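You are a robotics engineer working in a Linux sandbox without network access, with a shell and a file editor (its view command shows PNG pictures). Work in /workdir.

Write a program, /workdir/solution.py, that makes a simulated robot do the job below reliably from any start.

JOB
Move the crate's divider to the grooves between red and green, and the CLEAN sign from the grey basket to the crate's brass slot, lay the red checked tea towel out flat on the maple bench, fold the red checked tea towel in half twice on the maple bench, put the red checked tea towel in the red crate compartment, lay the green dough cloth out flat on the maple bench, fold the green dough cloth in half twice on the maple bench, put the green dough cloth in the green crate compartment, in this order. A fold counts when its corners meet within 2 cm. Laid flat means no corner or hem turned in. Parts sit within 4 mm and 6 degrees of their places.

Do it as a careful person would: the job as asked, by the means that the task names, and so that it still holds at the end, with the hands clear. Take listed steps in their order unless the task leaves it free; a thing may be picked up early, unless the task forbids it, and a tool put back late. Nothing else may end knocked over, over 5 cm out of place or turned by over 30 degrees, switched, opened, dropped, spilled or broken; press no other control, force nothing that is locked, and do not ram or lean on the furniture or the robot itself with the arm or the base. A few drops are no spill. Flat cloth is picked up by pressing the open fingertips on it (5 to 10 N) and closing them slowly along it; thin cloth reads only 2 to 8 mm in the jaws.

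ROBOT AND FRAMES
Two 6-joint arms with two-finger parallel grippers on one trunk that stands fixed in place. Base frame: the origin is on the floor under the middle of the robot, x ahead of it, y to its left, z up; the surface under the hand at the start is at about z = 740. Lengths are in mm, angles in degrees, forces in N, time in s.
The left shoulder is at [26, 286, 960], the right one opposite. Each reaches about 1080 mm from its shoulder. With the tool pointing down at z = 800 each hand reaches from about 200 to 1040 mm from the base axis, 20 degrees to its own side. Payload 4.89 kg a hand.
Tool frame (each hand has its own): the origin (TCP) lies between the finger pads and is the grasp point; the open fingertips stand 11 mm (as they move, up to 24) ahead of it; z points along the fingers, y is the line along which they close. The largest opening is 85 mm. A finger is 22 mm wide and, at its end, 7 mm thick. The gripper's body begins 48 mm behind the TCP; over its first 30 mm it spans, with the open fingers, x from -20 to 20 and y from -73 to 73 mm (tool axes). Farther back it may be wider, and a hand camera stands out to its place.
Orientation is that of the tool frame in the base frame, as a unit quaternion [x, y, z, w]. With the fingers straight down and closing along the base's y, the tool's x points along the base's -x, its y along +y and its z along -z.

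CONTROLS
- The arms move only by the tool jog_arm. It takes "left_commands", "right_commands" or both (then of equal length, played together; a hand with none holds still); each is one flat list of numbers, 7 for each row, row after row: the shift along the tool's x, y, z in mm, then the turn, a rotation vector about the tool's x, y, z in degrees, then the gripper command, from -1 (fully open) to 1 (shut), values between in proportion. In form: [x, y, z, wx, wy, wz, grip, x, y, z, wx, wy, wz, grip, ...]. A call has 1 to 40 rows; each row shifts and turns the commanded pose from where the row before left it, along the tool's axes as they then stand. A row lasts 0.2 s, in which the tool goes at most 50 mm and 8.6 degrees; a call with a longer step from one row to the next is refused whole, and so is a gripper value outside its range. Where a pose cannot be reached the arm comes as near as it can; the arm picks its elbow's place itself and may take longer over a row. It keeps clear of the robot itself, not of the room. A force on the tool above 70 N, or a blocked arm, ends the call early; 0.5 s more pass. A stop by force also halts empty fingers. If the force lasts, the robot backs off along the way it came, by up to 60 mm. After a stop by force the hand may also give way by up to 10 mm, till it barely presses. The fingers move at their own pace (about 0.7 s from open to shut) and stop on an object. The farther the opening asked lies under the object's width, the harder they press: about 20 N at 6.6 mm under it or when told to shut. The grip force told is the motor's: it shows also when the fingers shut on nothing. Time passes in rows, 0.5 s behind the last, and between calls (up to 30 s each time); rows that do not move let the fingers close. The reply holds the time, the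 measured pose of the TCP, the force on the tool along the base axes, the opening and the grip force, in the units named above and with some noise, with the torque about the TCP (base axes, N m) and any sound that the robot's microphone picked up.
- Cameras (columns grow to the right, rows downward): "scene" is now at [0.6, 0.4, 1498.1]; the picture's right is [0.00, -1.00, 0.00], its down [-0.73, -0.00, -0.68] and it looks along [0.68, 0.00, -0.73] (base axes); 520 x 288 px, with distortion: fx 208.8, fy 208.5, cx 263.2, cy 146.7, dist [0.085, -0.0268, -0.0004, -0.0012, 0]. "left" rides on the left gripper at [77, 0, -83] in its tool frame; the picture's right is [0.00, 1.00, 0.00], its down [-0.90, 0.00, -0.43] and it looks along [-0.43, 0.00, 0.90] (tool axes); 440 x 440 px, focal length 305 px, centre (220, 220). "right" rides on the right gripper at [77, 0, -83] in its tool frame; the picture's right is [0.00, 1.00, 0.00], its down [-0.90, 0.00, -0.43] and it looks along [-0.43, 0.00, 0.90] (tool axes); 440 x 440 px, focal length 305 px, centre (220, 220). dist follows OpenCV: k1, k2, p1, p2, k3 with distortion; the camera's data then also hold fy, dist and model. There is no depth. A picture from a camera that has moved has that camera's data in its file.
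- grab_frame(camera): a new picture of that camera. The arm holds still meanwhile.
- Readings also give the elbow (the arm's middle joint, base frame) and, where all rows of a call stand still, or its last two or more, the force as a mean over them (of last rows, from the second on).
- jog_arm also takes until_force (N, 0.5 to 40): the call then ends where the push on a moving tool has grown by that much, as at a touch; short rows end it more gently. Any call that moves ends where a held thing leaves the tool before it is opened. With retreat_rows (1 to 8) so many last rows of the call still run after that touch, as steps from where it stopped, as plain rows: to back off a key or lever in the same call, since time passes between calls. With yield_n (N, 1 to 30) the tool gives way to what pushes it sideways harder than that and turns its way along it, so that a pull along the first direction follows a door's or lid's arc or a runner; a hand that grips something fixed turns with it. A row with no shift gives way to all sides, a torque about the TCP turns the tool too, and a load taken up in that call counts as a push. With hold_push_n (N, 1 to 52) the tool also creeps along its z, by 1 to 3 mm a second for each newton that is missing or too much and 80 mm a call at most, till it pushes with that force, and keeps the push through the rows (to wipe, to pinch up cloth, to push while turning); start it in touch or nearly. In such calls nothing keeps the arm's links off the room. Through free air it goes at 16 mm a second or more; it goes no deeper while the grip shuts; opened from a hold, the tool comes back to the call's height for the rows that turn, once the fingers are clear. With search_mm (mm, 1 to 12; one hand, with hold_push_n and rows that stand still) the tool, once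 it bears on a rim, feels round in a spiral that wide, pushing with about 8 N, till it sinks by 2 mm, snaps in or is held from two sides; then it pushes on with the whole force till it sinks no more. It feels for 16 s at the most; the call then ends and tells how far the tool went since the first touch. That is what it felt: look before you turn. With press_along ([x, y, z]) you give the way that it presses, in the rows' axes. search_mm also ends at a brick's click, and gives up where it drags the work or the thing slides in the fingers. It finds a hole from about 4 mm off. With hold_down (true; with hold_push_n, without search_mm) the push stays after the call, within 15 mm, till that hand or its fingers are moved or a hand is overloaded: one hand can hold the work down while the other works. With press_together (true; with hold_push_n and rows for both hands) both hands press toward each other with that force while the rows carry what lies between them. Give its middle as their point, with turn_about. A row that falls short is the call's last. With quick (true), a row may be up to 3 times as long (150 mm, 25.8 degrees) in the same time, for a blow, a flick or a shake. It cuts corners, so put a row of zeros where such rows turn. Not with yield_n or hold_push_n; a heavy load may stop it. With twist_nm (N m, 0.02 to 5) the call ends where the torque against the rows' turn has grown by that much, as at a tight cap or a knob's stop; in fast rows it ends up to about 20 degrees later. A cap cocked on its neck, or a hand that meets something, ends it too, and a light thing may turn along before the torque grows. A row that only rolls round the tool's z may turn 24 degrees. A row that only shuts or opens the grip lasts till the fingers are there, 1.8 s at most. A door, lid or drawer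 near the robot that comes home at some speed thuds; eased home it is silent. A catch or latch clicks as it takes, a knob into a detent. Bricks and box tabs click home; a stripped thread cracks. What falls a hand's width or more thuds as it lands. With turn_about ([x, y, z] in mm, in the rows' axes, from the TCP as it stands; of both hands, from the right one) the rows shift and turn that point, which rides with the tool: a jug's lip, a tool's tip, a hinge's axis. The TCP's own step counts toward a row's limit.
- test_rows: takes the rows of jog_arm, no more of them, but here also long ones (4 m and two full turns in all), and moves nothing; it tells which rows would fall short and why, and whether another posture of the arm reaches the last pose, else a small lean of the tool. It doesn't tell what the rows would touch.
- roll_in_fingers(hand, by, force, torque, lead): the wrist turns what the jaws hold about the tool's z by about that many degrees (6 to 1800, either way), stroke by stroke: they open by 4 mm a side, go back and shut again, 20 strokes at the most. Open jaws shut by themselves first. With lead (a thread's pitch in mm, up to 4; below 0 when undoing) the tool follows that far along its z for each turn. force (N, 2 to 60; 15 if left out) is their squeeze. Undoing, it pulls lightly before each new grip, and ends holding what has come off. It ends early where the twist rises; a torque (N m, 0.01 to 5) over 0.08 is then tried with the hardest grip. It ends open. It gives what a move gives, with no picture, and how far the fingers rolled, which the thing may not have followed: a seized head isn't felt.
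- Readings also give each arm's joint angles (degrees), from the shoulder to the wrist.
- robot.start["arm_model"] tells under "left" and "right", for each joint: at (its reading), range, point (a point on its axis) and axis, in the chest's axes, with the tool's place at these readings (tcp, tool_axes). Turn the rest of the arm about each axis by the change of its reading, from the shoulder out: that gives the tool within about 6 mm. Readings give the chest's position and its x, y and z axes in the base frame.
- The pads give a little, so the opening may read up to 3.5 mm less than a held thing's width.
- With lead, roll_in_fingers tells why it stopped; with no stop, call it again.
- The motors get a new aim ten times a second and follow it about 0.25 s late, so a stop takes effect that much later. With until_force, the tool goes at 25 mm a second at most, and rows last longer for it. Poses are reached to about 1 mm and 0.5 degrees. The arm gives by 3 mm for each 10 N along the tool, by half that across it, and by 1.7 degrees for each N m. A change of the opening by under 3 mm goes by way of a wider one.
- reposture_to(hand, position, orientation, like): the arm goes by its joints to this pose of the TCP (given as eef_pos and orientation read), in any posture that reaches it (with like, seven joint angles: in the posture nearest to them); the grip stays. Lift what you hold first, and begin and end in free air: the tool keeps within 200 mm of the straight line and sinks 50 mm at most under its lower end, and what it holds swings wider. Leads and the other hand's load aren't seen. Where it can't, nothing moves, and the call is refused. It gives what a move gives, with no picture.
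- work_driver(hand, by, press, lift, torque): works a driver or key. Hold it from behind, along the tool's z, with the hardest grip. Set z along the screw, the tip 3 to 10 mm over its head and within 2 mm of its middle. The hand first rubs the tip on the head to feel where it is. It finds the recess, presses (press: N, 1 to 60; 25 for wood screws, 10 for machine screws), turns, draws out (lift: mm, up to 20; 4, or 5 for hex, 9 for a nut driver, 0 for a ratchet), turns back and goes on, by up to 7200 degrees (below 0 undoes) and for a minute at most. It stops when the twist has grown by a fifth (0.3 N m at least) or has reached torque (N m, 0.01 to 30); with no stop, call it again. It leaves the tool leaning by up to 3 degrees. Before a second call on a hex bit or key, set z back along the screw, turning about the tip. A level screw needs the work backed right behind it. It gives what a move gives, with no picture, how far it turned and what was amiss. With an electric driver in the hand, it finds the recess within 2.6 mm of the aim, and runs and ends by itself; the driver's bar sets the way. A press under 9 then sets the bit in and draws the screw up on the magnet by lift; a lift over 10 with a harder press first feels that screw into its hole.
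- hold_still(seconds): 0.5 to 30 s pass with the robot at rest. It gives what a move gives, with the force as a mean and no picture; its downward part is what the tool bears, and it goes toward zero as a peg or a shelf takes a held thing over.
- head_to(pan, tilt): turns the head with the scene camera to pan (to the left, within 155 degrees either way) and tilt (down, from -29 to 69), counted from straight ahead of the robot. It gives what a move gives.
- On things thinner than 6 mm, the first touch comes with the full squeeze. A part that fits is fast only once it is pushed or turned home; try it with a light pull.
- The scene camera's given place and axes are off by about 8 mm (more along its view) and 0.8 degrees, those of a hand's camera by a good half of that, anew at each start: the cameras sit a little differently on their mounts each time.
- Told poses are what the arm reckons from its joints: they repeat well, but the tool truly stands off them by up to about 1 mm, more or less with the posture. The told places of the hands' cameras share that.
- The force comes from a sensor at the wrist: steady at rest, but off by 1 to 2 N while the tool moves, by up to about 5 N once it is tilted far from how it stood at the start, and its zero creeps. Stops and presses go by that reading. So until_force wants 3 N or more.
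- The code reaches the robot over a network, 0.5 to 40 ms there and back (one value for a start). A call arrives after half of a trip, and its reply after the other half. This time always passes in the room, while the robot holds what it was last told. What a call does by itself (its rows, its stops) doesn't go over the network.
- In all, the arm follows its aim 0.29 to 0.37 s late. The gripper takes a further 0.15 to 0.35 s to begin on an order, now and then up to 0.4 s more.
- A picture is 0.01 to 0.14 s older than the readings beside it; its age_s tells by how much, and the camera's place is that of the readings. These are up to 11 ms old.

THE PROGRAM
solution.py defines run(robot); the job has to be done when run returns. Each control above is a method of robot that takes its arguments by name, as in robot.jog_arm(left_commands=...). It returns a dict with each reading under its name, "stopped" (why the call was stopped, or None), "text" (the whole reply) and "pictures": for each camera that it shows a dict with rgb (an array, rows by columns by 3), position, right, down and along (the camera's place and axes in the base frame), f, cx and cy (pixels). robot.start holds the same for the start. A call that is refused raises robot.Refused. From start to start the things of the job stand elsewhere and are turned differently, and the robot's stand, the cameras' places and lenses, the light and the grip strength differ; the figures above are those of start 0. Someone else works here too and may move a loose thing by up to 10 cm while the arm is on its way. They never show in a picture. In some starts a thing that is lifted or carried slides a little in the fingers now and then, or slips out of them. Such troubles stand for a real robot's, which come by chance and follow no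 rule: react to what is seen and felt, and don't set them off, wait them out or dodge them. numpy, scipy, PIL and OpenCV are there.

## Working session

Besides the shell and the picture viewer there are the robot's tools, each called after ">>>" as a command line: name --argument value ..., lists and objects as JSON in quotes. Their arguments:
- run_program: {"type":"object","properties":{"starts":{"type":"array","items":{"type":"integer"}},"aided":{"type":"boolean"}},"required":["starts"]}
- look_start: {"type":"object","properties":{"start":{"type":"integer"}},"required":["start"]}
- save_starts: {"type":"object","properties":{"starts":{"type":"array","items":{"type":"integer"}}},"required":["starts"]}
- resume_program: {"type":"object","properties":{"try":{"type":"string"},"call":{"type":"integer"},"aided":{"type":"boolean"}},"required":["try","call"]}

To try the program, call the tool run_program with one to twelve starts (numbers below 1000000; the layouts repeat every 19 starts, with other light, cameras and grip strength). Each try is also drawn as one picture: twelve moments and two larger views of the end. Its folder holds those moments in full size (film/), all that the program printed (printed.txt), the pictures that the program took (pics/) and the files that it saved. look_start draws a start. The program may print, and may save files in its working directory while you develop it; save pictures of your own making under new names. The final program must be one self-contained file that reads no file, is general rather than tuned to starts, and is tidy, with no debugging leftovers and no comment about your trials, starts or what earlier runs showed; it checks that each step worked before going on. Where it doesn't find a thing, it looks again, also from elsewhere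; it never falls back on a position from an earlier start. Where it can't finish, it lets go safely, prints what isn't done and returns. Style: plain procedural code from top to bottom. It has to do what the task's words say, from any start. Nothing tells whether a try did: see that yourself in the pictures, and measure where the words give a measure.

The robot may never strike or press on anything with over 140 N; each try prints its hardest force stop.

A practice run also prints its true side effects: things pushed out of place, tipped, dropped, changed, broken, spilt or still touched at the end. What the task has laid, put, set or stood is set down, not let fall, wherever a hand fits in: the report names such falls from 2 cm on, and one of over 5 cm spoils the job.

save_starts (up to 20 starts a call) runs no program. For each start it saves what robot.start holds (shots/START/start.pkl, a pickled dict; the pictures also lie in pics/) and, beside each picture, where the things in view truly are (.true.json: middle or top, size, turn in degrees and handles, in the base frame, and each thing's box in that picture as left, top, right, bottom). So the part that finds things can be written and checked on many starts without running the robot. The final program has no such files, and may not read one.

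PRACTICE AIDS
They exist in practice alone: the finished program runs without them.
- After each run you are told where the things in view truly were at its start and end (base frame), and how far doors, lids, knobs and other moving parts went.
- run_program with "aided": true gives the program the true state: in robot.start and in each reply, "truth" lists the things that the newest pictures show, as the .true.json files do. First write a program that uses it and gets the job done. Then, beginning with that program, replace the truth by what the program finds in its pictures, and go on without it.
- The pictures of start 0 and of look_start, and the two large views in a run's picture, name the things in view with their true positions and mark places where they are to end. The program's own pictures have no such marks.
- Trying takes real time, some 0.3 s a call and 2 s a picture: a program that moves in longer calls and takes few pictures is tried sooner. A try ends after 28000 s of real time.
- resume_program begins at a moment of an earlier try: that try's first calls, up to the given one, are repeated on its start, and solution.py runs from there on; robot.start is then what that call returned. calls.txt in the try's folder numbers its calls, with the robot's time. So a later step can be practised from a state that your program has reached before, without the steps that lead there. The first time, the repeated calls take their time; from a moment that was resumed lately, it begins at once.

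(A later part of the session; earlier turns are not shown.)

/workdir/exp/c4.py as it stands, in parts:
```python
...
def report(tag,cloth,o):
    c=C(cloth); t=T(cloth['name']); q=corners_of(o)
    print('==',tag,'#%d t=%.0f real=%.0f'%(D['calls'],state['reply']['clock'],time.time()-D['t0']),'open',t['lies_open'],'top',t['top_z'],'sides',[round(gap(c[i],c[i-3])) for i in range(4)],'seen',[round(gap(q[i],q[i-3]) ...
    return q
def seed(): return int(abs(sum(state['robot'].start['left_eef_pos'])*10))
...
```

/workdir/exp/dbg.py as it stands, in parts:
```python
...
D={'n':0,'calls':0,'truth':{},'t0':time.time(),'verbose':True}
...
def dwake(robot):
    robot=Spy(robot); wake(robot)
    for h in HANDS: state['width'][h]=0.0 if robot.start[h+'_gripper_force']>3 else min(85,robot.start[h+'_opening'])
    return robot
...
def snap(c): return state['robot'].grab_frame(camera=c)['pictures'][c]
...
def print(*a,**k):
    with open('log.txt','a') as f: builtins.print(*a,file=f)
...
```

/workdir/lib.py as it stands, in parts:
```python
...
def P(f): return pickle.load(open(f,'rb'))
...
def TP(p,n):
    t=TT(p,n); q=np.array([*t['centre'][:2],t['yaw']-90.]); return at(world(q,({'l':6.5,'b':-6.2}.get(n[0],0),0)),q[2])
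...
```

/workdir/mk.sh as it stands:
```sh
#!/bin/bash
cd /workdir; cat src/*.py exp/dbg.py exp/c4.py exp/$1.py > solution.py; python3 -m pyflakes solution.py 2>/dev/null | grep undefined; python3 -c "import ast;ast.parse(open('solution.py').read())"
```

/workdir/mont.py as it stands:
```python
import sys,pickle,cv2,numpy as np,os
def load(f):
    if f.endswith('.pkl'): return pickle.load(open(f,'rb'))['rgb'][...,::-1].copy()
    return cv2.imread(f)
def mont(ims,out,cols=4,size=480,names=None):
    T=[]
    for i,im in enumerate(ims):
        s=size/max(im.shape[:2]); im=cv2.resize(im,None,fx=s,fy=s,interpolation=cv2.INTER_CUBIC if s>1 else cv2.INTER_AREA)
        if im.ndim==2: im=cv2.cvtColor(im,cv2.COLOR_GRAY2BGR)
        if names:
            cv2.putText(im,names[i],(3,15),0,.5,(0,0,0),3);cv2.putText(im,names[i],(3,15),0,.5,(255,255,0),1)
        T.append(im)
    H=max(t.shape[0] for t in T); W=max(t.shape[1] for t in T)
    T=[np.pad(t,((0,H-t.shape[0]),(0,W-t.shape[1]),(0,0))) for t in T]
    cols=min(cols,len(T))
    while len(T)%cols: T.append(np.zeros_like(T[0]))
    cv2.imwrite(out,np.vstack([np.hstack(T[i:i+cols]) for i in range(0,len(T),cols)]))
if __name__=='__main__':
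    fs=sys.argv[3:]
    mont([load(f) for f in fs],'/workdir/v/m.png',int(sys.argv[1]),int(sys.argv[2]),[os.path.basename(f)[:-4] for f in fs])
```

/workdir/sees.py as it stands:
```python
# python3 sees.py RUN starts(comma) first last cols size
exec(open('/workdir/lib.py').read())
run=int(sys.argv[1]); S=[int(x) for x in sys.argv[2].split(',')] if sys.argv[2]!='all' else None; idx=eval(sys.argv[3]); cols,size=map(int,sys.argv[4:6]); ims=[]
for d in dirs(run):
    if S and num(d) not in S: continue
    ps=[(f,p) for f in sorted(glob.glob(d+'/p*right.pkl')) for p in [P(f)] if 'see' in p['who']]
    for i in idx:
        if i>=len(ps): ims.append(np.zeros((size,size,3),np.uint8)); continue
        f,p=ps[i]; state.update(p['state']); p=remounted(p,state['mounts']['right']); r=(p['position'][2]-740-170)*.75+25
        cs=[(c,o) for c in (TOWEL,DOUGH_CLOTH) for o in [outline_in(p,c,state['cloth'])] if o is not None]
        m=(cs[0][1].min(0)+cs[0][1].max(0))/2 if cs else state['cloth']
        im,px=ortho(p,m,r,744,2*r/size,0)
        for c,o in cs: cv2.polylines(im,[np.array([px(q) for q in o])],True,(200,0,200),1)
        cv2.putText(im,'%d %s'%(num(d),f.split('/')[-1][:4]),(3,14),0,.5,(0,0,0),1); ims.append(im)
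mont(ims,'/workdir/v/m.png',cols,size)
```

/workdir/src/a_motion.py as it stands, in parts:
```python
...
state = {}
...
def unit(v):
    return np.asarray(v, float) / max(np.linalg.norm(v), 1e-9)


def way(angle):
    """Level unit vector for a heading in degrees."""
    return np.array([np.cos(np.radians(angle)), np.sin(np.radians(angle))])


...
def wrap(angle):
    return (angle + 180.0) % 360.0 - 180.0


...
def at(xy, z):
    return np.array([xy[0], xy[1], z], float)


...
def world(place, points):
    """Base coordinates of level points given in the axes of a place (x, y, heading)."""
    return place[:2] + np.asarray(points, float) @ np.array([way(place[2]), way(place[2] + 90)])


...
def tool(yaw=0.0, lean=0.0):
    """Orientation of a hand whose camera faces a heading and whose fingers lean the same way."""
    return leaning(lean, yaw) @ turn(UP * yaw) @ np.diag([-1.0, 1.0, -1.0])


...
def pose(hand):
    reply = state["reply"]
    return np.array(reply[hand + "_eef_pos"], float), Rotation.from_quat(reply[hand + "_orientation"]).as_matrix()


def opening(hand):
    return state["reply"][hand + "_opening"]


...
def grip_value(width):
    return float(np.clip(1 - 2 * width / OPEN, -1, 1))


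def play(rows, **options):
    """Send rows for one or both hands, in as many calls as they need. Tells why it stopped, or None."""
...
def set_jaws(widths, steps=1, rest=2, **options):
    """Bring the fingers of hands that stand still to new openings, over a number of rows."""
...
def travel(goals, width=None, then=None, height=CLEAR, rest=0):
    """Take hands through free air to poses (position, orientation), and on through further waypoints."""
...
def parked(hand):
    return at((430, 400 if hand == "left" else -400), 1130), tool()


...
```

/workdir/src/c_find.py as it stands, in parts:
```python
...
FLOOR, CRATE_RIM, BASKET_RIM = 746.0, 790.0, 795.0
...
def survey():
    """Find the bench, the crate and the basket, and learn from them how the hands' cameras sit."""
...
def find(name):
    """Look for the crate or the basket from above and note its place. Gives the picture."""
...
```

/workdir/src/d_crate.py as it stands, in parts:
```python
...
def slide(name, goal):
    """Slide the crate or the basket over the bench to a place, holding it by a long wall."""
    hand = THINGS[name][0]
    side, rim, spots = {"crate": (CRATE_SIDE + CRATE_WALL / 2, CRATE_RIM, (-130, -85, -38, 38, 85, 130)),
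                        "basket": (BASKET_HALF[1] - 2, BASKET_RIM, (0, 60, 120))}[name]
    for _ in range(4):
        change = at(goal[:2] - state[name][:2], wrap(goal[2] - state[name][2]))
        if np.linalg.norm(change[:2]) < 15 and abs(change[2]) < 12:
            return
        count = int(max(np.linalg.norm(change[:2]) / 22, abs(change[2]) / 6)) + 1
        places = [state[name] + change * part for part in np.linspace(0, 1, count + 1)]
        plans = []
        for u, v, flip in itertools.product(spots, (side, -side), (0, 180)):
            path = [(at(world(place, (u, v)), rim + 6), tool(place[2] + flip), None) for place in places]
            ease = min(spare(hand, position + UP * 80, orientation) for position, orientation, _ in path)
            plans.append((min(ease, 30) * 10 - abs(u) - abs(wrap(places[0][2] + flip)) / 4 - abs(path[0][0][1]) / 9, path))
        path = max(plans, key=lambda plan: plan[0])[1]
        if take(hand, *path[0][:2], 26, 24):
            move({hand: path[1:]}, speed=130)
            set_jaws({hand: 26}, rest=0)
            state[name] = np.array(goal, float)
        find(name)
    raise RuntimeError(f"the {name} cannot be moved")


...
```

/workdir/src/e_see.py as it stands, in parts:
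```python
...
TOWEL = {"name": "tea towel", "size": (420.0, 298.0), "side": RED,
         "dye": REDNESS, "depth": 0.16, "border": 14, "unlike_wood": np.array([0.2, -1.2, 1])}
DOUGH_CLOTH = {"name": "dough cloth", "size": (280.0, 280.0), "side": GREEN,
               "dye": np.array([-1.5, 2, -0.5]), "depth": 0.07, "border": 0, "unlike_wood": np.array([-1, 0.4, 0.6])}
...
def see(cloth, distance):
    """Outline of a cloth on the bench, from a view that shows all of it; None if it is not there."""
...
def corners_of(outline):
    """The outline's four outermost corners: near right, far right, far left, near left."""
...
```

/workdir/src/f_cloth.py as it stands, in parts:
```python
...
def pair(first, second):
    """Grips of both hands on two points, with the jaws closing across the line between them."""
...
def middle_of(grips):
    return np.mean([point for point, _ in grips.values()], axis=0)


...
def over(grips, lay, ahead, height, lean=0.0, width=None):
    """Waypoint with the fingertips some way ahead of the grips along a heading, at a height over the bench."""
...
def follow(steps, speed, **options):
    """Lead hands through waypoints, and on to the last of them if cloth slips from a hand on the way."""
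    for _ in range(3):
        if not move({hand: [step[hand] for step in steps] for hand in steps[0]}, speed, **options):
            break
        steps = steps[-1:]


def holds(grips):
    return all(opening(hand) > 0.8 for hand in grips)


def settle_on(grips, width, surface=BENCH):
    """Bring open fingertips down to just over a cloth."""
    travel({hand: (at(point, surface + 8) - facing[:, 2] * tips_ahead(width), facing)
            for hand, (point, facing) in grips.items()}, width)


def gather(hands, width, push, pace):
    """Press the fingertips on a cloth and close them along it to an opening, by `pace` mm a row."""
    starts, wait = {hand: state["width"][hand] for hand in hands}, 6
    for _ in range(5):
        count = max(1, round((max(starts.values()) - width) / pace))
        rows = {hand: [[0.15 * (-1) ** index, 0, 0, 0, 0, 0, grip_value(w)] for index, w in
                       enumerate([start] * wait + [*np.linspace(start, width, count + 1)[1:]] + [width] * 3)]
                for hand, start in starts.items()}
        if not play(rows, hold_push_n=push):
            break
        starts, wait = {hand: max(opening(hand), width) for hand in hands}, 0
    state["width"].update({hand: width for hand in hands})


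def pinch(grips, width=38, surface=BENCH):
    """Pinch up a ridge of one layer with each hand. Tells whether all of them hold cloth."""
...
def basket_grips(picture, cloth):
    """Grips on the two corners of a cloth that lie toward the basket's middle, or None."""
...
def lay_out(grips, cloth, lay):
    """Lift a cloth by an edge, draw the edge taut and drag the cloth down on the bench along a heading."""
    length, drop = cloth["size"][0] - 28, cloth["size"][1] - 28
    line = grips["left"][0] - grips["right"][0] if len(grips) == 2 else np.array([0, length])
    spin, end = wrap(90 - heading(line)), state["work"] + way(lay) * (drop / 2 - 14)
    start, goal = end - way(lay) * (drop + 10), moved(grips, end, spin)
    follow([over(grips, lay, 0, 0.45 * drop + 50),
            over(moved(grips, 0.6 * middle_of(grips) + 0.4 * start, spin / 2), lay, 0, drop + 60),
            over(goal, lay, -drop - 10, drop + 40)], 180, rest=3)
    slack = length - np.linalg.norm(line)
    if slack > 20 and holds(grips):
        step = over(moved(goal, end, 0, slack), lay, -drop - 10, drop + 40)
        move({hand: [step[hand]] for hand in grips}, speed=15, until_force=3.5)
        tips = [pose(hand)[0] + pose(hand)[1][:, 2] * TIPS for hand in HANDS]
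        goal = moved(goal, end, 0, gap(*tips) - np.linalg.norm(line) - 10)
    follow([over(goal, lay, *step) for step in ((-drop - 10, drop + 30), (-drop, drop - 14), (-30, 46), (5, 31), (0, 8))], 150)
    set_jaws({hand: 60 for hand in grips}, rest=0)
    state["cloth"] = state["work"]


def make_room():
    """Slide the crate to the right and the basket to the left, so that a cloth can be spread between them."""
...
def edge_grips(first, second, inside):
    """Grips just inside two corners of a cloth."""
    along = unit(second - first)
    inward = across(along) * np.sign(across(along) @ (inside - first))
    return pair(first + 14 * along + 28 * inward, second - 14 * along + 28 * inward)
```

```bash
cd /workdir && python3 - <<'E'
import re
s=open('src/f_cloth.py').read()
s=s.replace('''def gather(hands, width, push, pace):
    """Press the fingertips on a cloth and close them along it to an opening, by `pace` mm a row."""
    starts, wait = {hand: state["width"][hand] for hand in hands}, 6
    for _ in range(5):
        count = max(1, round((max(starts.values()) - width) / pace))
        rows = {hand: [[0.15 * (-1) ** index, 0, 0, 0, 0, 0, grip_value(w)] for index, w in
                       enumerate([start] * wait + [*np.linspace(start, width, count + 1)[1:]] + [width] * 3)]
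                for hand, start in starts.items()}
        if not play(rows, hold_push_n=push):
            break
        starts, wait = {hand: max(opening(hand), width) for hand in hands}, 0
''','''def gather(hands, width, push, pace, drag=(0, 0)):
    """Press the fingertips on a cloth, move them along it to an opening by `pace` mm a row, and drag them on."""
    starts, wait, pulls = {hand: state["width"][hand] for hand in hands}, 6, int(np.linalg.norm(drag) / 8)
    for _ in range(5):
        count = max(1, round(abs(max(starts.values()) - width) / pace))
        rows = {hand: [[0.15 * (-1) ** index, 0, 0, 0, 0, 0, grip_value(w)] for index, w in
                       enumerate([start] * wait + [*np.linspace(start, width, count + 1)[1:]] + [width] * 3)]
                + [[*(at(drag, 0) @ pose(hand)[1] / pulls), 0, 0, 0, grip_value(width)] for _ in range(pulls)]
                for hand, start in starts.items()}
        if not play(rows, hold_push_n=push):
            break
        starts, wait = {hand: opening(hand) for hand in hands}, 0
''')
s=s.replace('''    follow([over(goal, lay, *step) for step in ((-drop - 10, drop + 30), (-drop, drop - 14), (-30, 46), (5, 31), (0, 8))], 150)
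    set_jaws({hand: 60 for hand in grips}, rest=0)
''','''    release(goal, lay, drop)
''')
s=s.replace("return pair(first + 14 * along + 28 * inward, second - 14 * along + 28 * inward)","return pair(first + K['lat'] * along + (K['w']/2+K['stub']) * inward, second - K['lat'] * along + (K['w']/2+K['stub']) * inward)")
open('src/f_cloth.py','w').write(s)
E
cat > exp/e24.py <<'E'
K={'w':42,'stub':9,'lat':14,'rel':1}
def release(goal,lay,drop):
    a=[(-drop-10,drop+30),(-drop,drop-14)]; r=K['rel']; s=K['stub']
    if r==0:
        follow([over(goal,lay,*p) for p in a+[(-30,46),(5,31),(0,8)]],150); set_jaws({h:60 for h in goal},rest=0)
    if r==1:
        follow([over(goal,lay,*p) for p in a+[(-45,40+s),(-20+s,20+s),(-20,7)]],150); gather(goal,K['w']+4,4,8,way(lay)*33)
    if r==2:
        follow([over(goal,lay,*p) for p in a+[(-60,50+s,30),(-10,16+s,45),(-20,10,45)]+[(-20,z,45,30) for z in (18,19,20)]+[(30,20,45),(60,70,20)]],150)
    if r==3:
        follow([over(goal,lay,*p) for p in a+[(-30,40+s),(s,20+s),(0,5)]+[(0,z,0,60) for z in (4,3,2,1)]+[(50,0),(50,60)]],150)
@guarded
def run(robot):
    robot=dwake(robot); D['verbose']=False; k=seed()%12
    survey(); make_room(); cloth=TOWEL
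    if k in (5,4,1,2):
        travel({'right':parked('right')}); g=basket_grips(find('basket'),cloth); g={'right':(middle_of(g)+way(state['basket'][2])*0,g['right'][1])} if 0 else {'right':g['right']}
        travel({'left':parked('left')}); pinch(g,42,FLOOR+3); G={'right':(world(state['crate'],(-80,0)),tool(0))}
        follow([over(g,0,0,500),over(G,0,0,500),over(G,0,0,60)],240); set_jaws({'right':60},rest=0); cloth=DOUGH_CLOTH
    for _ in range(3):
        travel({'right':parked('right')}); g=basket_grips(find('basket'),cloth)
        if pinch(g,42,FLOOR+3): break
    lay_out(g,cloth,180); o=see(cloth,500); q=report('first',cloth,o)
    V=[(42,9,16,1),(42,20,16,1),(42,9,16,2),(42,20,16,3),(50,12,22,1),(42,20,16,2),(42,9,16,3)]
    for i in range(8):
        v=V[(i+k)%7]; K.update(zip(('w','stub','lat','rel'),v)); lay=180*(i%2); ops=[]
        for _ in range(2):
            g=edge_grips(*(q[[1,2]] if lay==0 else q[[0,3]]),o.mean(0)); settle_on(g,K['w']); gather(g,0,7,6); ops.append([opening(h) for h in g])
            if holds(g): break
            set_jaws({h:K['w'] for h in g},rest=0); o=see(cloth,500); q=corners_of(o)
        lay_out(g,cloth,lay); o=see(cloth,500); q=report('%s %s %d %s'%(cloth['name'][:3],v,lay,ops),cloth,o)
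E
./mk.sh e24
```

```text
(no output)
```

>>> run_program --starts '[0,1,2,3,4,5]' --aided true

```text
start 0: the program ran to its end; ended at 379 s after 117 calls; force stops 0; side effects: none; picture: runs/036_start0/film.png
truly, at the start (base frame, mm): linen crate middle [734.0, -473.0, 765.0], turned 109.0 degrees; crate divider middle [576.0, -529.0, 779.0], turned 109.0 degrees; clean sign middle [436.0, 289.0, 781.0], turned -86.0 degrees; red checked tea towel middle [717.0, 308.0, 759.0], its own corners [[808.0, 422.0, 746.0], [613.0, 412.0, 768.0], [653.0, 195.0, 747.0], [811.0, 207.0, 749.0]], 32% lying open; maple bench top [810.0, -10.0, 740.0], turned 90.0 degrees; red crate compartment top [641.0, -506.0, 746.0], turned 109.0 degrees; green dough cloth middle [545.0, 298.0, 758.0], its own corners [[617.0, 385.0, 767.0], [445.0, 386.0, 753.0], [459.0, 193.0, 745.0], [645.0, 208.0, 745.0]], 45% lying open; green crate compartment top [827.0, -440.0, 746.0], turned 109.0 degrees; grey wash basket middle [629.0, 302.0, 767.0], turned -86.0 degrees
truly, at the end (base frame, mm): linen crate middle [653.0, -443.0, 765.0], turned 96.0 degrees; crate divider middle [487.0, -462.0, 779.0], turned 96.0 degrees; clean sign middle [420.0, 336.0, 781.0], turned -90.0 degrees; red checked tea towel middle [623.0, -474.0, 771.0], its own corners [[598.0, -453.0, 747.0], [654.0, -407.0, 747.0], [575.0, -402.0, 747.0], [613.0, -570.0, 747.0]], 18% lying open; maple bench top [810.0, -10.0, 740.0], turned 90.0 degrees; green dough cloth middle [557.0, -75.0, 748.0], its own corners [[418.0, 25.0, 744.0], [658.0, 37.0, 743.0], [705.0, -132.0, 748.0], [539.0, -148.0, 752.0]], 55% lying open; grey wash basket middle [613.0, 337.0, 767.0], turned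 -90.0 degrees

start 1: the program ran to its end; ended at 60 s after 42 calls; force stops 0; side effects: none; picture: runs/036_start1/film.png
truly, at the start (base frame, mm): linen crate middle [664.0, -253.0, 765.0], turned -59.0 degrees; crate divider middle [808.0, -167.0, 779.0], turned -59.0 degrees; clean sign middle [430.0, 476.0, 781.0], turned -89.0 degrees; red checked tea towel middle [711.0, 479.0, 759.0], its own corners [[809.0, 588.0, 746.0], [613.0, 588.0, 768.0], [642.0, 370.0, 747.0], [799.0, 373.0, 749.0]], 32% lying open; maple bench top [810.0, 190.0, 740.0], turned 90.0 degrees; red crate compartment top [748.0, -203.0, 746.0], turned -59.0 degrees; green dough cloth middle [539.0, 478.0, 758.0], its own corners [[616.0, 561.0, 767.0], [444.0, 572.0, 753.0], [448.0, 378.0, 745.0], [633.0, 383.0, 745.0]], 47% lying open; green crate compartment top [578.0, -304.0, 746.0], turned -59.0 degrees; grey wash basket middle [623.0, 478.0, 767.0], turned -89.0 degrees
truly, at the end (base frame, mm): linen crate middle [664.0, -353.0, 765.0], turned -83.0 degrees; crate divider middle [830.0, -333.0, 779.0], turned -83.0 degrees; clean sign middle [430.0, 476.0, 781.0], turned -89.0 degrees; red checked tea towel middle [711.0, 479.0, 759.0], its own corners [[809.0, 588.0, 746.0], [613.0, 588.0, 768.0], [642.0, 370.0, 747.0], [799.0, 373.0, 749.0]], 32% lying open; maple bench top [810.0, 190.0, 740.0], turned 90.0 degrees; red crate compartment top [761.0, -341.0, 746.0], turned -83.0 degrees; green dough cloth middle [539.0, 478.0, 758.0], its own corners [[616.0, 561.0, 767.0], [444.0, 572.0, 753.0], [448.0, 378.0, 745.0], [633.0, 383.0, 745.0]], 47% lying open; green crate compartment top [565.0, -365.0, 746.0], turned -83.0 degrees; grey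 wash basket middle [623.0, 478.0, 767.0], turned -89.0 degrees

start 2: the program ran to its end; ended at 345 s after 100 calls; force stops 0; side effects: none; picture: runs/036_start2/film.png
truly, at the start (base frame, mm): linen crate middle [693.0, -387.0, 765.0], turned -163.0 degrees; crate divider middle [741.0, -547.0, 779.0], turned -163.0 degrees; clean sign middle [432.0, 245.0, 781.0], turned -87.0 degrees; red checked tea towel middle [713.0, 262.0, 759.0], its own corners [[805.0, 376.0, 746.0], [609.0, 366.0, 768.0], [649.0, 149.0, 747.0], [806.0, 160.0, 749.0]], 32% lying open; maple bench top [810.0, -10.0, 740.0], turned 90.0 degrees; red crate compartment top [722.0, -481.0, 746.0], turned -163.0 degrees; green dough cloth middle [541.0, 252.0, 758.0], its own corners [[613.0, 339.0, 767.0], [441.0, 341.0, 753.0], [455.0, 148.0, 745.0], [640.0, 162.0, 745.0]], 46% lying open; green crate compartment top [665.0, -291.0, 746.0], turned -163.0 degrees; grey wash basket middle [625.0, 256.0, 767.0], turned -87.0 degrees
truly, at the end (base frame, mm): linen crate middle [646.0, -441.0, 765.0], turned -91.0 degrees; crate divider middle [814.0, -445.0, 779.0], turned -91.0 degrees; clean sign middle [421.0, 339.0, 781.0], turned -90.0 degrees; maple bench top [810.0, -10.0, 740.0], turned 90.0 degrees; green dough cloth middle [566.0, -58.0, 741.0], its own corners [[431.0, 94.0, 741.0], [705.0, 73.0, 742.0], [695.0, -199.0, 747.0], [426.0, -185.0, 744.0]], 100% lying open; green crate compartment top [547.0, -439.0, 746.0], turned -91.0 degrees; grey wash basket middle [614.0, 339.0, 767.0], turned -90.0 degrees

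start 3: the program ran to its end; ended at 313 s after 95 calls; force stops 0; side effects: none; picture: runs/036_start3/film.png
truly, at the start (base frame, mm): linen crate middle [657.0, -360.0, 765.0], turned 56.0 degrees; crate divider middle [518.0, -267.0, 779.0], turned 56.0 degrees; clean sign middle [387.0, 401.0, 781.0], turned -102.0 degrees; red checked tea towel middle [662.0, 343.0, 759.0], its own corners [[781.0, 429.0, 746.0], [590.0, 471.0, 767.0], [571.0, 252.0, 747.0], [726.0, 221.0, 749.0]], 33% lying open; maple bench top [760.0, 40.0, 740.0], turned 90.0 degrees; red crate compartment top [575.0, -305.0, 746.0], turned 56.0 degrees; green dough cloth middle [494.0, 380.0, 758.0], its own corners [[586.0, 445.0, 767.0], [421.0, 492.0, 753.0], [383.0, 301.0, 745.0], [566.0, 266.0, 745.0]], 46% lying open; green crate compartment top [740.0, -415.0, 746.0], turned 56.0 degrees; grey wash basket middle [576.0, 361.0, 767.0], turned -102.0 degrees
truly, at the end (base frame, mm): linen crate middle [591.0, -440.0, 765.0], turned 89.0 degrees; crate divider middle [424.0, -438.0, 779.0], turned 89.0 degrees; clean sign middle [375.0, 382.0, 781.0], turned -91.0 degrees; red checked tea towel middle [576.0, -22.0, 742.0], its own corners [[708.0, 206.0, 741.0], [425.0, 173.0, 741.0], [446.0, -233.0, 749.0], [727.0, -210.0, 747.0]], 97% lying open; maple bench top [760.0, 40.0, 740.0], turned 90.0 degrees; green dough cloth middle [485.0, 382.0, 758.0], its own corners [[579.0, 466.0, 745.0], [391.0, 478.0, 753.0], [390.0, 283.0, 745.0], [588.0, 287.0, 745.0]], 48% lying open; grey wash basket middle [568.0, 380.0, 767.0], turned -91.0 degrees

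start 4: the program ran to its end; ended at 315 s after 98 calls; force stops 0; side effects: none; picture: runs/036_start4/film.png
truly, at the start (base frame, mm): linen crate middle [749.0, -103.0, 765.0], turned -85.0 degrees; crate divider middle [916.0, -88.0, 779.0], turned -85.0 degrees; clean sign middle [425.0, 514.0, 781.0], turned -92.0 degrees; red checked tea towel middle [706.0, 504.0, 759.0], its own corners [[809.0, 609.0, 746.0], [614.0, 618.0, 768.0], [632.0, 398.0, 747.0], [790.0, 395.0, 749.0]], 32% lying open; maple bench top [810.0, 190.0, 740.0], turned 90.0 degrees; red crate compartment top [848.0, -94.0, 746.0], turned -85.0 degrees; green dough cloth middle [535.0, 511.0, 758.0], its own corners [[614.0, 591.0, 767.0], [444.0, 609.0, 753.0], [439.0, 415.0, 745.0], [625.0, 412.0, 745.0]], 46% lying open; green crate compartment top [650.0, -111.0, 746.0], turned -85.0 degrees; grey wash basket middle [618.0, 507.0, 767.0], turned -92.0 degrees
truly, at the end (base frame, mm): linen crate middle [637.0, -366.0, 765.0], turned -89.0 degrees; crate divider middle [804.0, -363.0, 779.0], turned -89.0 degrees; clean sign middle [407.0, 369.0, 781.0], turned -90.0 degrees; red checked tea towel middle [553.0, 8.0, 743.0], its own corners [[695.0, 229.0, 741.0], [437.0, 209.0, 741.0], [420.0, -200.0, 741.0], [700.0, -186.0, 741.0]], 92% lying open; maple bench top [810.0, 190.0, 740.0], turned 90.0 degrees; red crate compartment top [735.0, -364.0, 746.0], turned -89.0 degrees; green dough cloth middle [518.0, 371.0, 758.0], its own corners [[611.0, 458.0, 745.0], [421.0, 466.0, 753.0], [424.0, 271.0, 745.0], [622.0, 277.0, 745.0]], 50% lying open; green crate compartment top [537.0, -367.0, 746.0], turned -89.0 degrees; grey wash basket middle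 [600.0, 370.0, 767.0], turned -90.0 degrees

start 5: the program ran to its end; ended at 355 s after 101 calls; force stops 0; side effects: none; picture: runs/036_start5/film.png
truly, at the start (base frame, mm): linen crate middle [684.0, -294.0, 765.0], turned 127.0 degrees; crate divider middle [550.0, -394.0, 779.0], turned 127.0 degrees; clean sign middle [390.0, 407.0, 781.0], turned -92.0 degrees; red checked tea towel middle [671.0, 397.0, 759.0], its own corners [[774.0, 502.0, 746.0], [578.0, 511.0, 768.0], [597.0, 291.0, 747.0], [754.0, 287.0, 749.0]], 32% lying open; maple bench top [760.0, 140.0, 740.0], turned 90.0 degrees; red crate compartment top [605.0, -353.0, 746.0], turned 127.0 degrees; green dough cloth middle [499.0, 404.0, 758.0], its own corners [[579.0, 484.0, 768.0], [408.0, 502.0, 753.0], [403.0, 308.0, 745.0], [589.0, 305.0, 745.0]], 46% lying open; green crate compartment top [764.0, -234.0, 746.0], turned 127.0 degrees; grey wash basket middle [583.0, 400.0, 767.0], turned -92.0 degrees
truly, at the end (base frame, mm): linen crate middle [585.0, -405.0, 765.0], turned 91.0 degrees; crate divider middle [417.0, -408.0, 779.0], turned 91.0 degrees; clean sign middle [363.0, 381.0, 781.0], turned -91.0 degrees; red checked tea towel middle [540.0, -392.0, 770.0], its own corners [[561.0, -414.0, 747.0], [489.0, -339.0, 747.0], [512.0, -388.0, 752.0], [515.0, -409.0, 747.0]], 17% lying open; maple bench top [760.0, 140.0, 740.0], turned 90.0 degrees; green dough cloth middle [542.0, -45.0, 746.0], its own corners [[702.0, 60.0, 741.0], [638.0, -170.0, 741.0], [460.0, -133.0, 741.0], [432.0, 102.0, 741.0]], 79% lying open; grey wash basket middle [556.0, 379.0, 767.0], turned -91.0 degrees
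```

```bash
cd /workdir; for d in runs/036_*; do echo $d; grep -E "^(==|##)" $d/log.txt | sed -e 's/#[0-9]* t=//; s/real=[0-9]* //; s/seen \[[^]]*\] //; s/err.*//; s/, /,/g' ; done
```

```text
runs/036_start0
== first 130 open 0.34 top 784.0 sides [175,70,92,148] area 0.301 
== dou (42,20,16,2) 0 [[6.4,10.8]] 161 open 0.62 top 772.0 sides [215,103,117,150] area 0.582 
== dou (42,9,16,3) 180 [[2.8,4.4]] 190 open 0.85 top 759.0 sides [268,259,268,150] area 0.798 
== dou (42,9,16,1) 0 [[5.6,6.0]] 224 open 0.98 top 760.0 sides [279,270,270,281] area 0.912 
== dou (42,20,16,1) 180 [[5.2,2.4]] 261 open 0.88 top 762.0 sides [251,282,222,277] area 0.822 
== dou (42,9,16,2) 0 [[2.4,4.4]] 290 open 1.0 top 749.0 sides [272,281,271,277] area 0.944 
== dou (42,20,16,3) 180 [[6.4,5.6]] 317 open 0.95 top 758.0 sides [258,284,251,273] area 0.878 
== dou (50,12,22,1) 0 [[6.4,6.0]] 352 open 0.43 top 785.0 sides [173,140,194,186] area 0.383 
== dou (42,20,16,2) 180 [[4.0,6.8]] 379 open 0.55 top 769.0 sides [240,175,167,211] area 0.496 
runs/036_start1
## CRASH Traceback (most recent call last):
runs/036_start2
== first 110 open 0.72 top 761.0 sides [114,281,156,251] area 0.664 
== dou (50,12,22,1) 0 [[2.5,2.5]] 140 open 1.0 top 766.0 sides [274,281,259,272] area 0.936 
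== dou (42,20,16,2) 180 [[2.1,2.5]] 168 open 0.97 top 757.0 sides [263,283,261,272] area 0.901 
== dou (42,9,16,3) 0 [[2.5,2.5]] 190 open 0.98 top 753.0 sides [266,281,267,271] area 0.909 
== dou (42,9,16,1) 180 [[2.5,2.5]] 221 open 1.0 top 752.0 sides [273,282,271,275] area 0.937 
== dou (42,20,16,1) 0 [[1.5,1.5]] 252 open 0.9 top 760.0 sides [274,253,235,277] area 0.830 
== dou (42,9,16,2) 180 [[2.5,5.5]] 279 open 1.0 top 752.0 sides [270,274,268,273] area 0.920 
== dou (42,20,16,3) 0 [[5.1,2.1]] 306 open 0.94 top 758.0 sides [274,254,260,275] area 0.878 
== dou (50,12,22,1) 180 [[2.5,6.5]] 344 open 1.0 top 747.0 sides [275,272,269,279] area 0.932 
runs/036_start3
== first 82 open 0.75 top 784.0 sides [293,364,143,384] area 0.733 
== tea (42,9,16,2) 0 [[2.7,2.3]] 109 open 0.94 top 766.0 sides [294,383,237,385] area 0.901 
== tea (42,20,16,3) 180 [[2.1,6.1]] 140 open 0.83 top 769.0 sides [232,397,265,407] area 0.810 
== tea (50,12,22,1) 0 [[2.3,2.7]] 177 open 1.0 top 751.0 sides [289,417,288,410] area 0.955 
== tea (42,20,16,2) 180 [[2.3,2.3]] 200 open 0.87 top 766.0 sides [265,390,284,418] area 0.844 
== tea (42,9,16,3) 0 [[2.3,2.3]] 225 open 0.99 top 759.0 sides [290,419,289,404] area 0.958 
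== tea (42,9,16,1) 180 [[2.3,2.3]] 256 open 0.95 top 760.0 sides [295,408,289,418] area 0.929 
== tea (42,20,16,1) 0 [[2.3,2.3]] 290 open 0.85 top 768.0 sides [246,419,272,391] area 0.822 
== tea (42,9,16,2) 180 [[2.3,2.1]] 313 open 0.97 top 762.0 sides [285,407,282,416] area 0.933 
runs/036_start4
== first 82 open 0.87 top 762.0 sides [292,412,171,419] area 0.839 
== tea (42,20,16,1) 0 [[2.4,2.4]] 111 open 0.94 top 765.0 sides [257,420,274,418] area 0.907 
== tea (42,9,16,2) 180 [[2.4,2.4]] 134 open 0.92 top 763.0 sides [245,412,296,419] area 0.903 
== tea (42,20,16,3) 0 [[2.4,2.4]] 161 open 0.92 top 769.0 sides [278,421,270,407] area 0.892 
== tea (50,12,22,1) 180 [[2.4,6.4]] 196 open 0.44 top 796.0 sides [212,161,264,255] area 0.412 
== tea (42,20,16,2) 0 [[2.4,2.4]] 223 open 0.8 top 776.0 sides [245,313,284,358] area 0.766 
== tea (42,9,16,3) 180 [[2.4,2.4]] 250 open 0.95 top 759.0 sides [295,398,288,410] area 0.915 
== tea (42,9,16,1) 0 [[5.6,2.4]] 283 open 0.98 top 754.0 sides [291,417,277,411] area 0.944 
== tea (42,20,16,1) 180 [[2.4,2.4]] 315 open 0.92 top 760.0 sides [259,409,280,415] area 0.897 
runs/036_start5
== first 112 open 0.81 top 771.0 sides [181,282,188,262] area 0.758 
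== dou (42,20,16,1) 0 [[1.3,2.3]] 143 open 0.93 top 757.0 sides [239,248,233,275] area 0.855 
== dou (42,9,16,2) 180 [[2.1,2.3]] 166 open 0.97 top 757.0 sides [260,269,254,273] area 0.900 
== dou (42,20,16,3) 0 [[2.3,2.3]] 191 open 0.88 top 762.0 sides [252,249,220,277] area 0.821 
== dou (50,12,22,1) 180 [[2.9,2.3]] 225 open 0.95 top 756.0 sides [229,270,267,277] area 0.883 
== dou (42,20,16,2) 0 [[2.1,7.3]] 253 open 0.57 top 773.0 sides [185,260,114,175] area 0.532 
== dou (42,9,16,3) 180 [[2.3,6.8]] 284 open 0.78 top 763.0 sides [266,220,142,275] area 0.727 
== dou (42,9,16,1) 0 [[2.3,3.1]] 318 open 0.87 top 774.0 sides [275,194,241,266] area 0.814 
== dou (42,20,16,1) 180 [[1.3,7.5]] 355 open 0.79 top 771.0 sides [239,182,237,273] area 0.738 
```

```bash
cd /workdir && tail -5 runs/036_start1/log.txt; python3 sees.py 36 2,3,4 "[1,2,3,4,5,6,7,8]" 6 300
```

```text
    ~~~~~^^^^^^^^^^^^^^^^^^^^^^^^^^^^^^^^^^^^^^^^^^^^^^^^^^^^^^^^^^^^^^^^^^^^^^^^^^^^^^^^^^^^^^^^
  File "solution.py", line 591, in slide
    raise RuntimeError(f"the {name} cannot be moved")
RuntimeError: the crate cannot be moved
```

View /workdir/v/m.png

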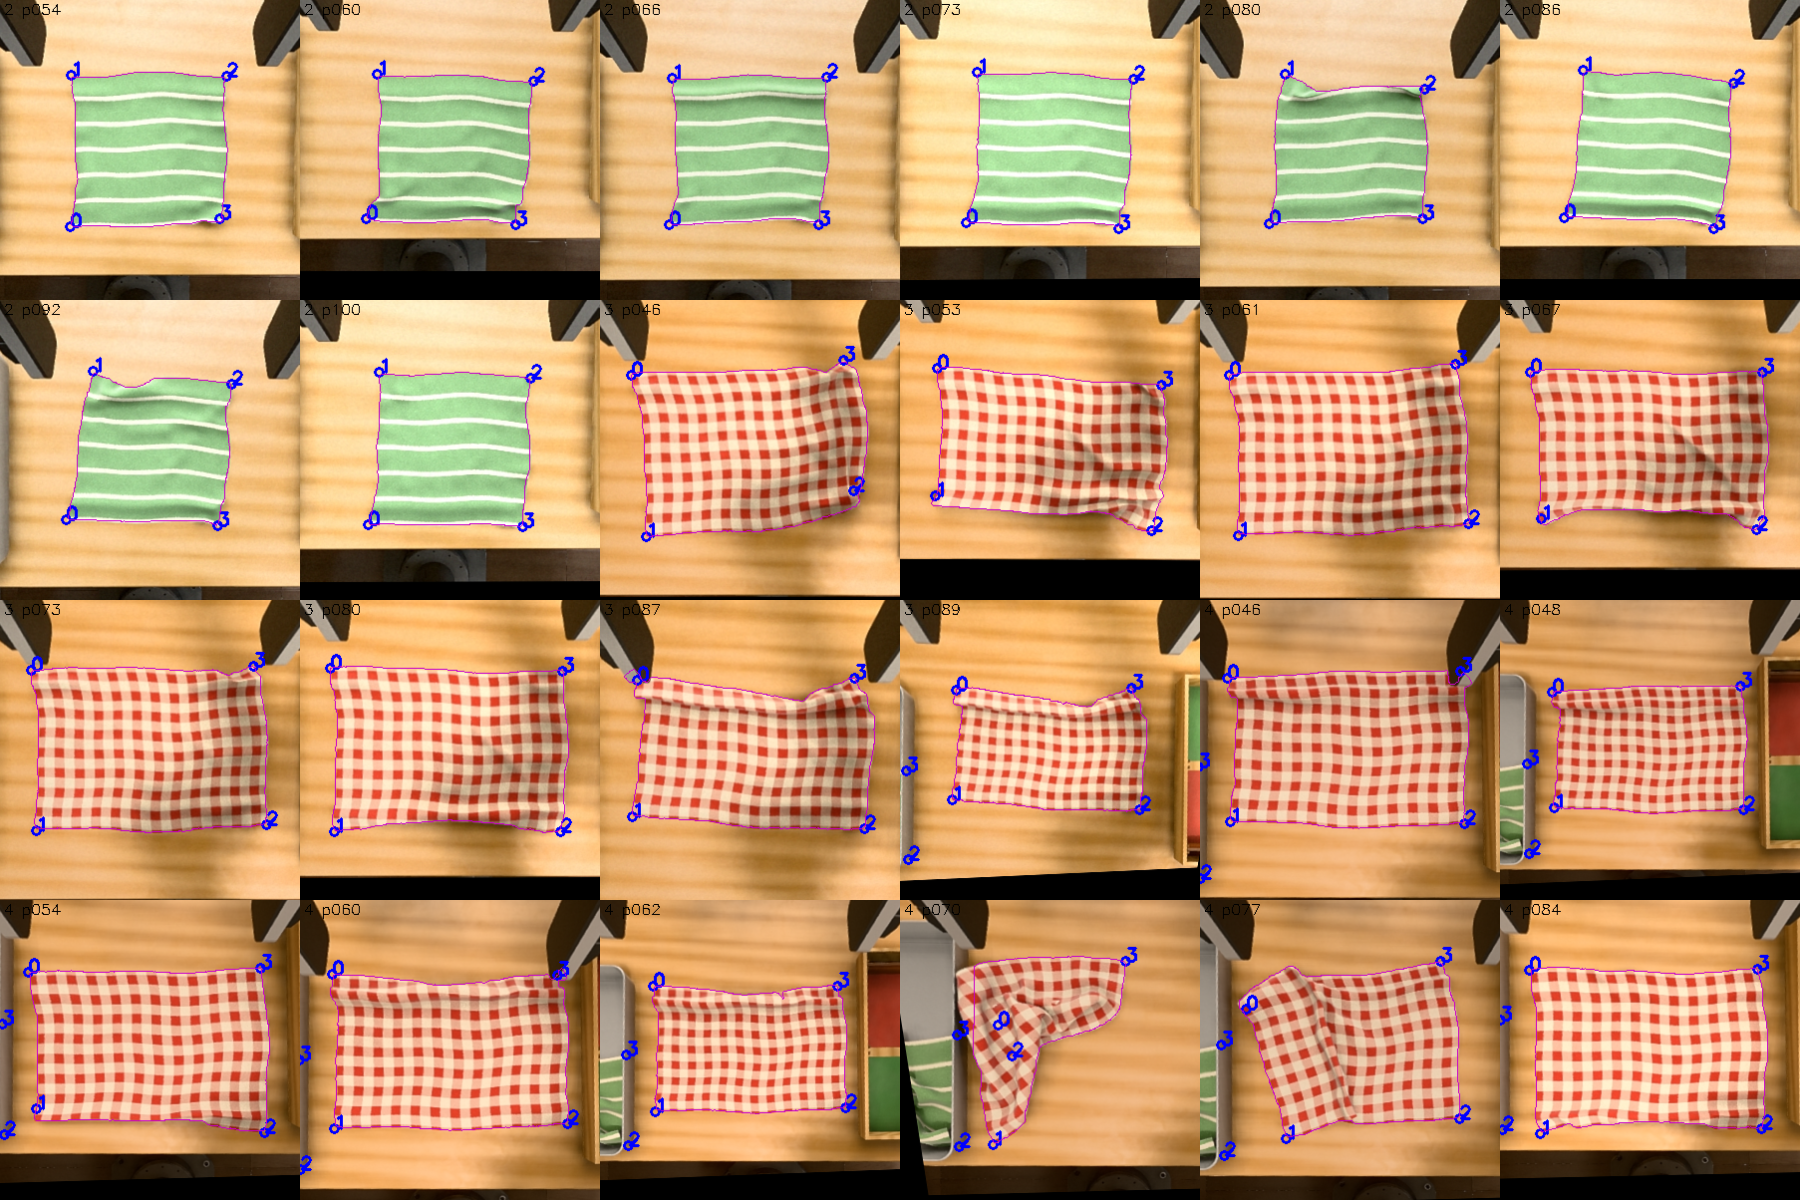

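```bash
cd /workdir; grep -v "^ *File\|^    " runs/036_start1/log.txt | cut -c1-200 | head; python3 - <<'E'
exec(open('lib.py').read())
for f in sorted(glob.glob('runs/036_start1/p*right.pkl'))[3:]:
    p=P(f); print(f[-14:],p['who'],TP(p,'linen'),p['state'].get('crate'),p['state'].get('bench'))
E
```

```text
## CRASH Traceback (most recent call last):
RuntimeError: the crate cannot be moved

p013_right.pkl ['photo', 'survey', 'run'] [ 658.4 -256.3 -149. ] None None
p021_right.pkl ['photo', 'look', 'find'] [ 660.6 -352.9 -172. ] [ 642.3 -349.7  180. ] [ 387.3 -484.7]
p028_right.pkl ['photo', 'look', 'find'] [ 659.6 -353.9 -172. ] [ 642.3 -349.7  180. ] [ 387.3 -484.7]
p035_right.pkl ['photo', 'look', 'find'] [ 656.5 -352.8 -173. ] [ 642.3 -349.7  180. ] [ 387.3 -484.7]
p042_right.pkl ['photo', 'look', 'find'] [ 657.5 -353.8 -173. ] [ 642.3 -349.7  180. ] [ 387.3 -484.7]
```

```bash
cd /workdir && python3 - <<'E'
s=open('src/d_crate.py').read()
s=s.replace('''    for _ in range(4):
        change = at(goal[:2] - state[name][:2], wrap(goal[2] - state[name][2]))
        if np.linalg.norm(change[:2]) < 15 and abs(change[2]) < 12:
            return
''','''    for attempt in range(6):
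        change = at(goal[:2] - state[name][:2], wrap(goal[2] - state[name][2]))
        if np.linalg.norm(change[:2]) < 15 + 5 * attempt and abs(change[2]) < 6 + 3 * attempt:
            return
        change[2] += np.clip(change[2], -5, 5) * min(attempt, 1)
''')
open('src/d_crate.py','w').write(s)
s=open('src/f_cloth.py').read()
s=s.replace("def gather(hands, width, push, pace, drag=(0, 0)):","def gather(hands, width, push, pace, drags=None):")
s=s.replace("6, int(np.linalg.norm(drag) / 8)","6, 8 if drags else 0").replace("at(drag, 0) @","at(drags[hand], 0) @")
open('src/f_cloth.py','w').write(s)
s=open('exp/e24.py').read()
a=s.index("    if r==0:"); b=s.index("@guarded")
s=s[:a]+'''    lean,w,d={1:(0,80,50),2:(-9,60,80),3:(-3,80,70)}[r]
    follow([over(goal,lay,*p) for p in a+[(-d-15,36+s,lean),(-d+10+s,17+s,lean),(-d+15,7,lean)]],150); snap('right')
    gather(goal,w,5,9,{h:way(lay)*d+unit(goal[h][0]-middle_of(goal))*7 for h in goal}); snap('right')
'''+s[b:]
s=s.replace("V=[(42,9,16,1),(42,20,16,1),(42,9,16,2),(42,20,16,3),(50,12,22,1),(42,20,16,2),(42,9,16,3)]","V=[(42,9,16,1),(42,9,16,2),(56,17,18,2),(42,9,16,3),(56,17,18,1),(50,5,20,2),(56,17,18,3)]").replace("range(8)","range(7)").replace("k in (5,4,1,2)","k in (6,4,1,2)")
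open('exp/e25.py','w').write(s)
E
./mk.sh e25
```

```text
(no output)
```

>>> run_program --starts '[1,2,3,4]' --aided true

```text
start 1: the program ran to its end; ended at 445 s after 146 calls; force stops 0; side effects: none; picture: runs/037_start1/film.png
truly, at the start (base frame, mm): linen crate middle [664.0, -253.0, 765.0], turned -59.0 degrees; crate divider middle [808.0, -167.0, 779.0], turned -59.0 degrees; clean sign middle [430.0, 476.0, 781.0], turned -89.0 degrees; red checked tea towel middle [711.0, 479.0, 759.0], its own corners [[809.0, 588.0, 746.0], [613.0, 588.0, 768.0], [642.0, 370.0, 747.0], [799.0, 373.0, 749.0]], 32% lying open; maple bench top [810.0, 190.0, 740.0], turned 90.0 degrees; red crate compartment top [748.0, -203.0, 746.0], turned -59.0 degrees; green dough cloth middle [539.0, 478.0, 758.0], its own corners [[616.0, 561.0, 767.0], [444.0, 572.0, 753.0], [448.0, 378.0, 745.0], [633.0, 383.0, 745.0]], 47% lying open; green crate compartment top [578.0, -304.0, 746.0], turned -59.0 degrees; grey wash basket middle [623.0, 478.0, 767.0], turned -89.0 degrees
truly, at the end (base frame, mm): linen crate middle [666.0, -352.0, 765.0], turned -82.0 degrees; crate divider middle [832.0, -329.0, 779.0], turned -82.0 degrees; clean sign middle [419.0, 385.0, 781.0], turned -90.0 degrees; red checked tea towel middle [765.0, -313.0, 775.0], its own corners [[773.0, -384.0, 747.0], [818.0, -262.0, 747.0], [719.0, -304.0, 787.0], [731.0, -325.0, 747.0]], 13% lying open; maple bench top [810.0, 190.0, 740.0], turned 90.0 degrees; green dough cloth middle [603.0, -3.0, 743.0], its own corners [[459.0, -84.0, 745.0], [463.0, 117.0, 745.0], [737.0, 126.0, 743.0], [718.0, -58.0, 751.0]], 85% lying open; green crate compartment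 top [567.0, -366.0, 746.0], turned -82.0 degrees; grey wash basket middle [612.0, 385.0, 767.0], turned -90.0 degrees

start 2: the program ran to its end; ended at 354 s after 121 calls; force stops 0; side effects: none; picture: runs/037_start2/film.png
truly, at the start (base frame, mm): linen crate middle [693.0, -387.0, 765.0], turned -163.0 degrees; crate divider middle [741.0, -547.0, 779.0], turned -163.0 degrees; clean sign middle [432.0, 245.0, 781.0], turned -87.0 degrees; red checked tea towel middle [713.0, 262.0, 759.0], its own corners [[805.0, 376.0, 746.0], [609.0, 366.0, 768.0], [649.0, 149.0, 747.0], [806.0, 160.0, 749.0]], 32% lying open; maple bench top [810.0, -10.0, 740.0], turned 90.0 degrees; red crate compartment top [722.0, -481.0, 746.0], turned -163.0 degrees; green dough cloth middle [541.0, 252.0, 758.0], its own corners [[613.0, 339.0, 767.0], [441.0, 341.0, 753.0], [455.0, 148.0, 745.0], [640.0, 162.0, 745.0]], 46% lying open; green crate compartment top [665.0, -291.0, 746.0], turned -163.0 degrees; grey wash basket middle [625.0, 256.0, 767.0], turned -87.0 degrees
truly, at the end (base frame, mm): linen crate middle [647.0, -441.0, 765.0], turned -91.0 degrees; crate divider middle [815.0, -445.0, 779.0], turned -91.0 degrees; clean sign middle [420.0, 339.0, 781.0], turned -90.0 degrees; red checked tea towel middle [747.0, -436.0, 771.0], its own corners [[778.0, -486.0, 747.0], [713.0, -346.0, 747.0], [710.0, -406.0, 749.0], [719.0, -462.0, 747.0]], 17% lying open; maple bench top [810.0, -10.0, 740.0], turned 90.0 degrees; green dough cloth middle [616.0, -55.0, 750.0], its own corners [[491.0, 66.0, 743.0], [745.0, 5.0, 741.0], [655.0, -197.0, 741.0], [588.0, -90.0, 749.0]], 55% lying open; green crate compartment top [548.0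, -439.0, 746.0], turned -91.0 degrees; grey wash basket middle [613.0, 339.0, 767.0], turned -90.0 degrees

start 3: the program ran to its end; ended at 321 s after 106 calls; force stops 0; side effects: none; picture: runs/037_start3/film.png
truly, at the start (base frame, mm): linen crate middle [657.0, -360.0, 765.0], turned 56.0 degrees; crate divider middle [518.0, -267.0, 779.0], turned 56.0 degrees; clean sign middle [387.0, 401.0, 781.0], turned -102.0 degrees; red checked tea towel middle [662.0, 343.0, 759.0], its own corners [[781.0, 429.0, 746.0], [590.0, 471.0, 767.0], [571.0, 252.0, 747.0], [726.0, 221.0, 749.0]], 33% lying open; maple bench top [760.0, 40.0, 740.0], turned 90.0 degrees; red crate compartment top [575.0, -305.0, 746.0], turned 56.0 degrees; green dough cloth middle [494.0, 380.0, 758.0], its own corners [[586.0, 445.0, 767.0], [421.0, 492.0, 753.0], [383.0, 301.0, 745.0], [566.0, 266.0, 745.0]], 46% lying open; green crate compartment top [740.0, -415.0, 746.0], turned 56.0 degrees; grey wash basket middle [576.0, 361.0, 767.0], turned -102.0 degrees
truly, at the end (base frame, mm): linen crate middle [590.0, -440.0, 765.0], turned 90.0 degrees; crate divider middle [422.0, -438.0, 779.0], turned 90.0 degrees; clean sign middle [376.0, 383.0, 781.0], turned -91.0 degrees; red checked tea towel middle [603.0, -31.0, 742.0], its own corners [[750.0, 187.0, 741.0], [484.0, 170.0, 741.0], [484.0, -235.0, 741.0], [752.0, -233.0, 748.0]], 98% lying open; maple bench top [760.0, 40.0, 740.0], turned 90.0 degrees; green dough cloth middle [487.0, 383.0, 758.0], its own corners [[583.0, 468.0, 745.0], [392.0, 479.0, 753.0], [391.0, 285.0, 745.0], [590.0, 286.0, 745.0]], 49% lying open; grey wash basket middle [569.0, 381.0, 767.0], turned -91.0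 degrees

start 4: the program ran to its end; ended at 320 s after 113 calls; force stops 0; side effects: none; picture: runs/037_start4/film.png
truly, at the start (base frame, mm): linen crate middle [749.0, -103.0, 765.0], turned -85.0 degrees; crate divider middle [916.0, -88.0, 779.0], turned -85.0 degrees; clean sign middle [425.0, 514.0, 781.0], turned -92.0 degrees; red checked tea towel middle [706.0, 504.0, 759.0], its own corners [[809.0, 609.0, 746.0], [614.0, 618.0, 768.0], [632.0, 398.0, 747.0], [790.0, 395.0, 749.0]], 32% lying open; maple bench top [810.0, 190.0, 740.0], turned 90.0 degrees; red crate compartment top [848.0, -94.0, 746.0], turned -85.0 degrees; green dough cloth middle [535.0, 511.0, 758.0], its own corners [[614.0, 591.0, 767.0], [444.0, 609.0, 753.0], [439.0, 415.0, 745.0], [625.0, 412.0, 745.0]], 46% lying open; green crate compartment top [650.0, -111.0, 746.0], turned -85.0 degrees; grey wash basket middle [618.0, 507.0, 767.0], turned -92.0 degrees
truly, at the end (base frame, mm): linen crate middle [636.0, -366.0, 765.0], turned -89.0 degrees; crate divider middle [804.0, -363.0, 779.0], turned -89.0 degrees; clean sign middle [408.0, 368.0, 781.0], turned -90.0 degrees; red checked tea towel middle [615.0, -1.0, 742.0], its own corners [[760.0, 219.0, 741.0], [478.0, 206.0, 741.0], [477.0, -208.0, 741.0], [759.0, -199.0, 742.0]], 99% lying open; maple bench top [810.0, 190.0, 740.0], turned 90.0 degrees; red crate compartment top [735.0, -364.0, 746.0], turned -89.0 degrees; green dough cloth middle [519.0, 368.0, 758.0], its own corners [[617.0, 452.0, 745.0], [423.0, 464.0, 753.0], [424.0, 269.0, 745.0], [622.0, 273.0, 745.0]], 50% lying open; green crate compartment top [537.0, -367.0, 746.0], turned -89.0 degrees; grey wash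 basket middle [601.0, 367.0, 767.0], turned -90.0 degrees
```

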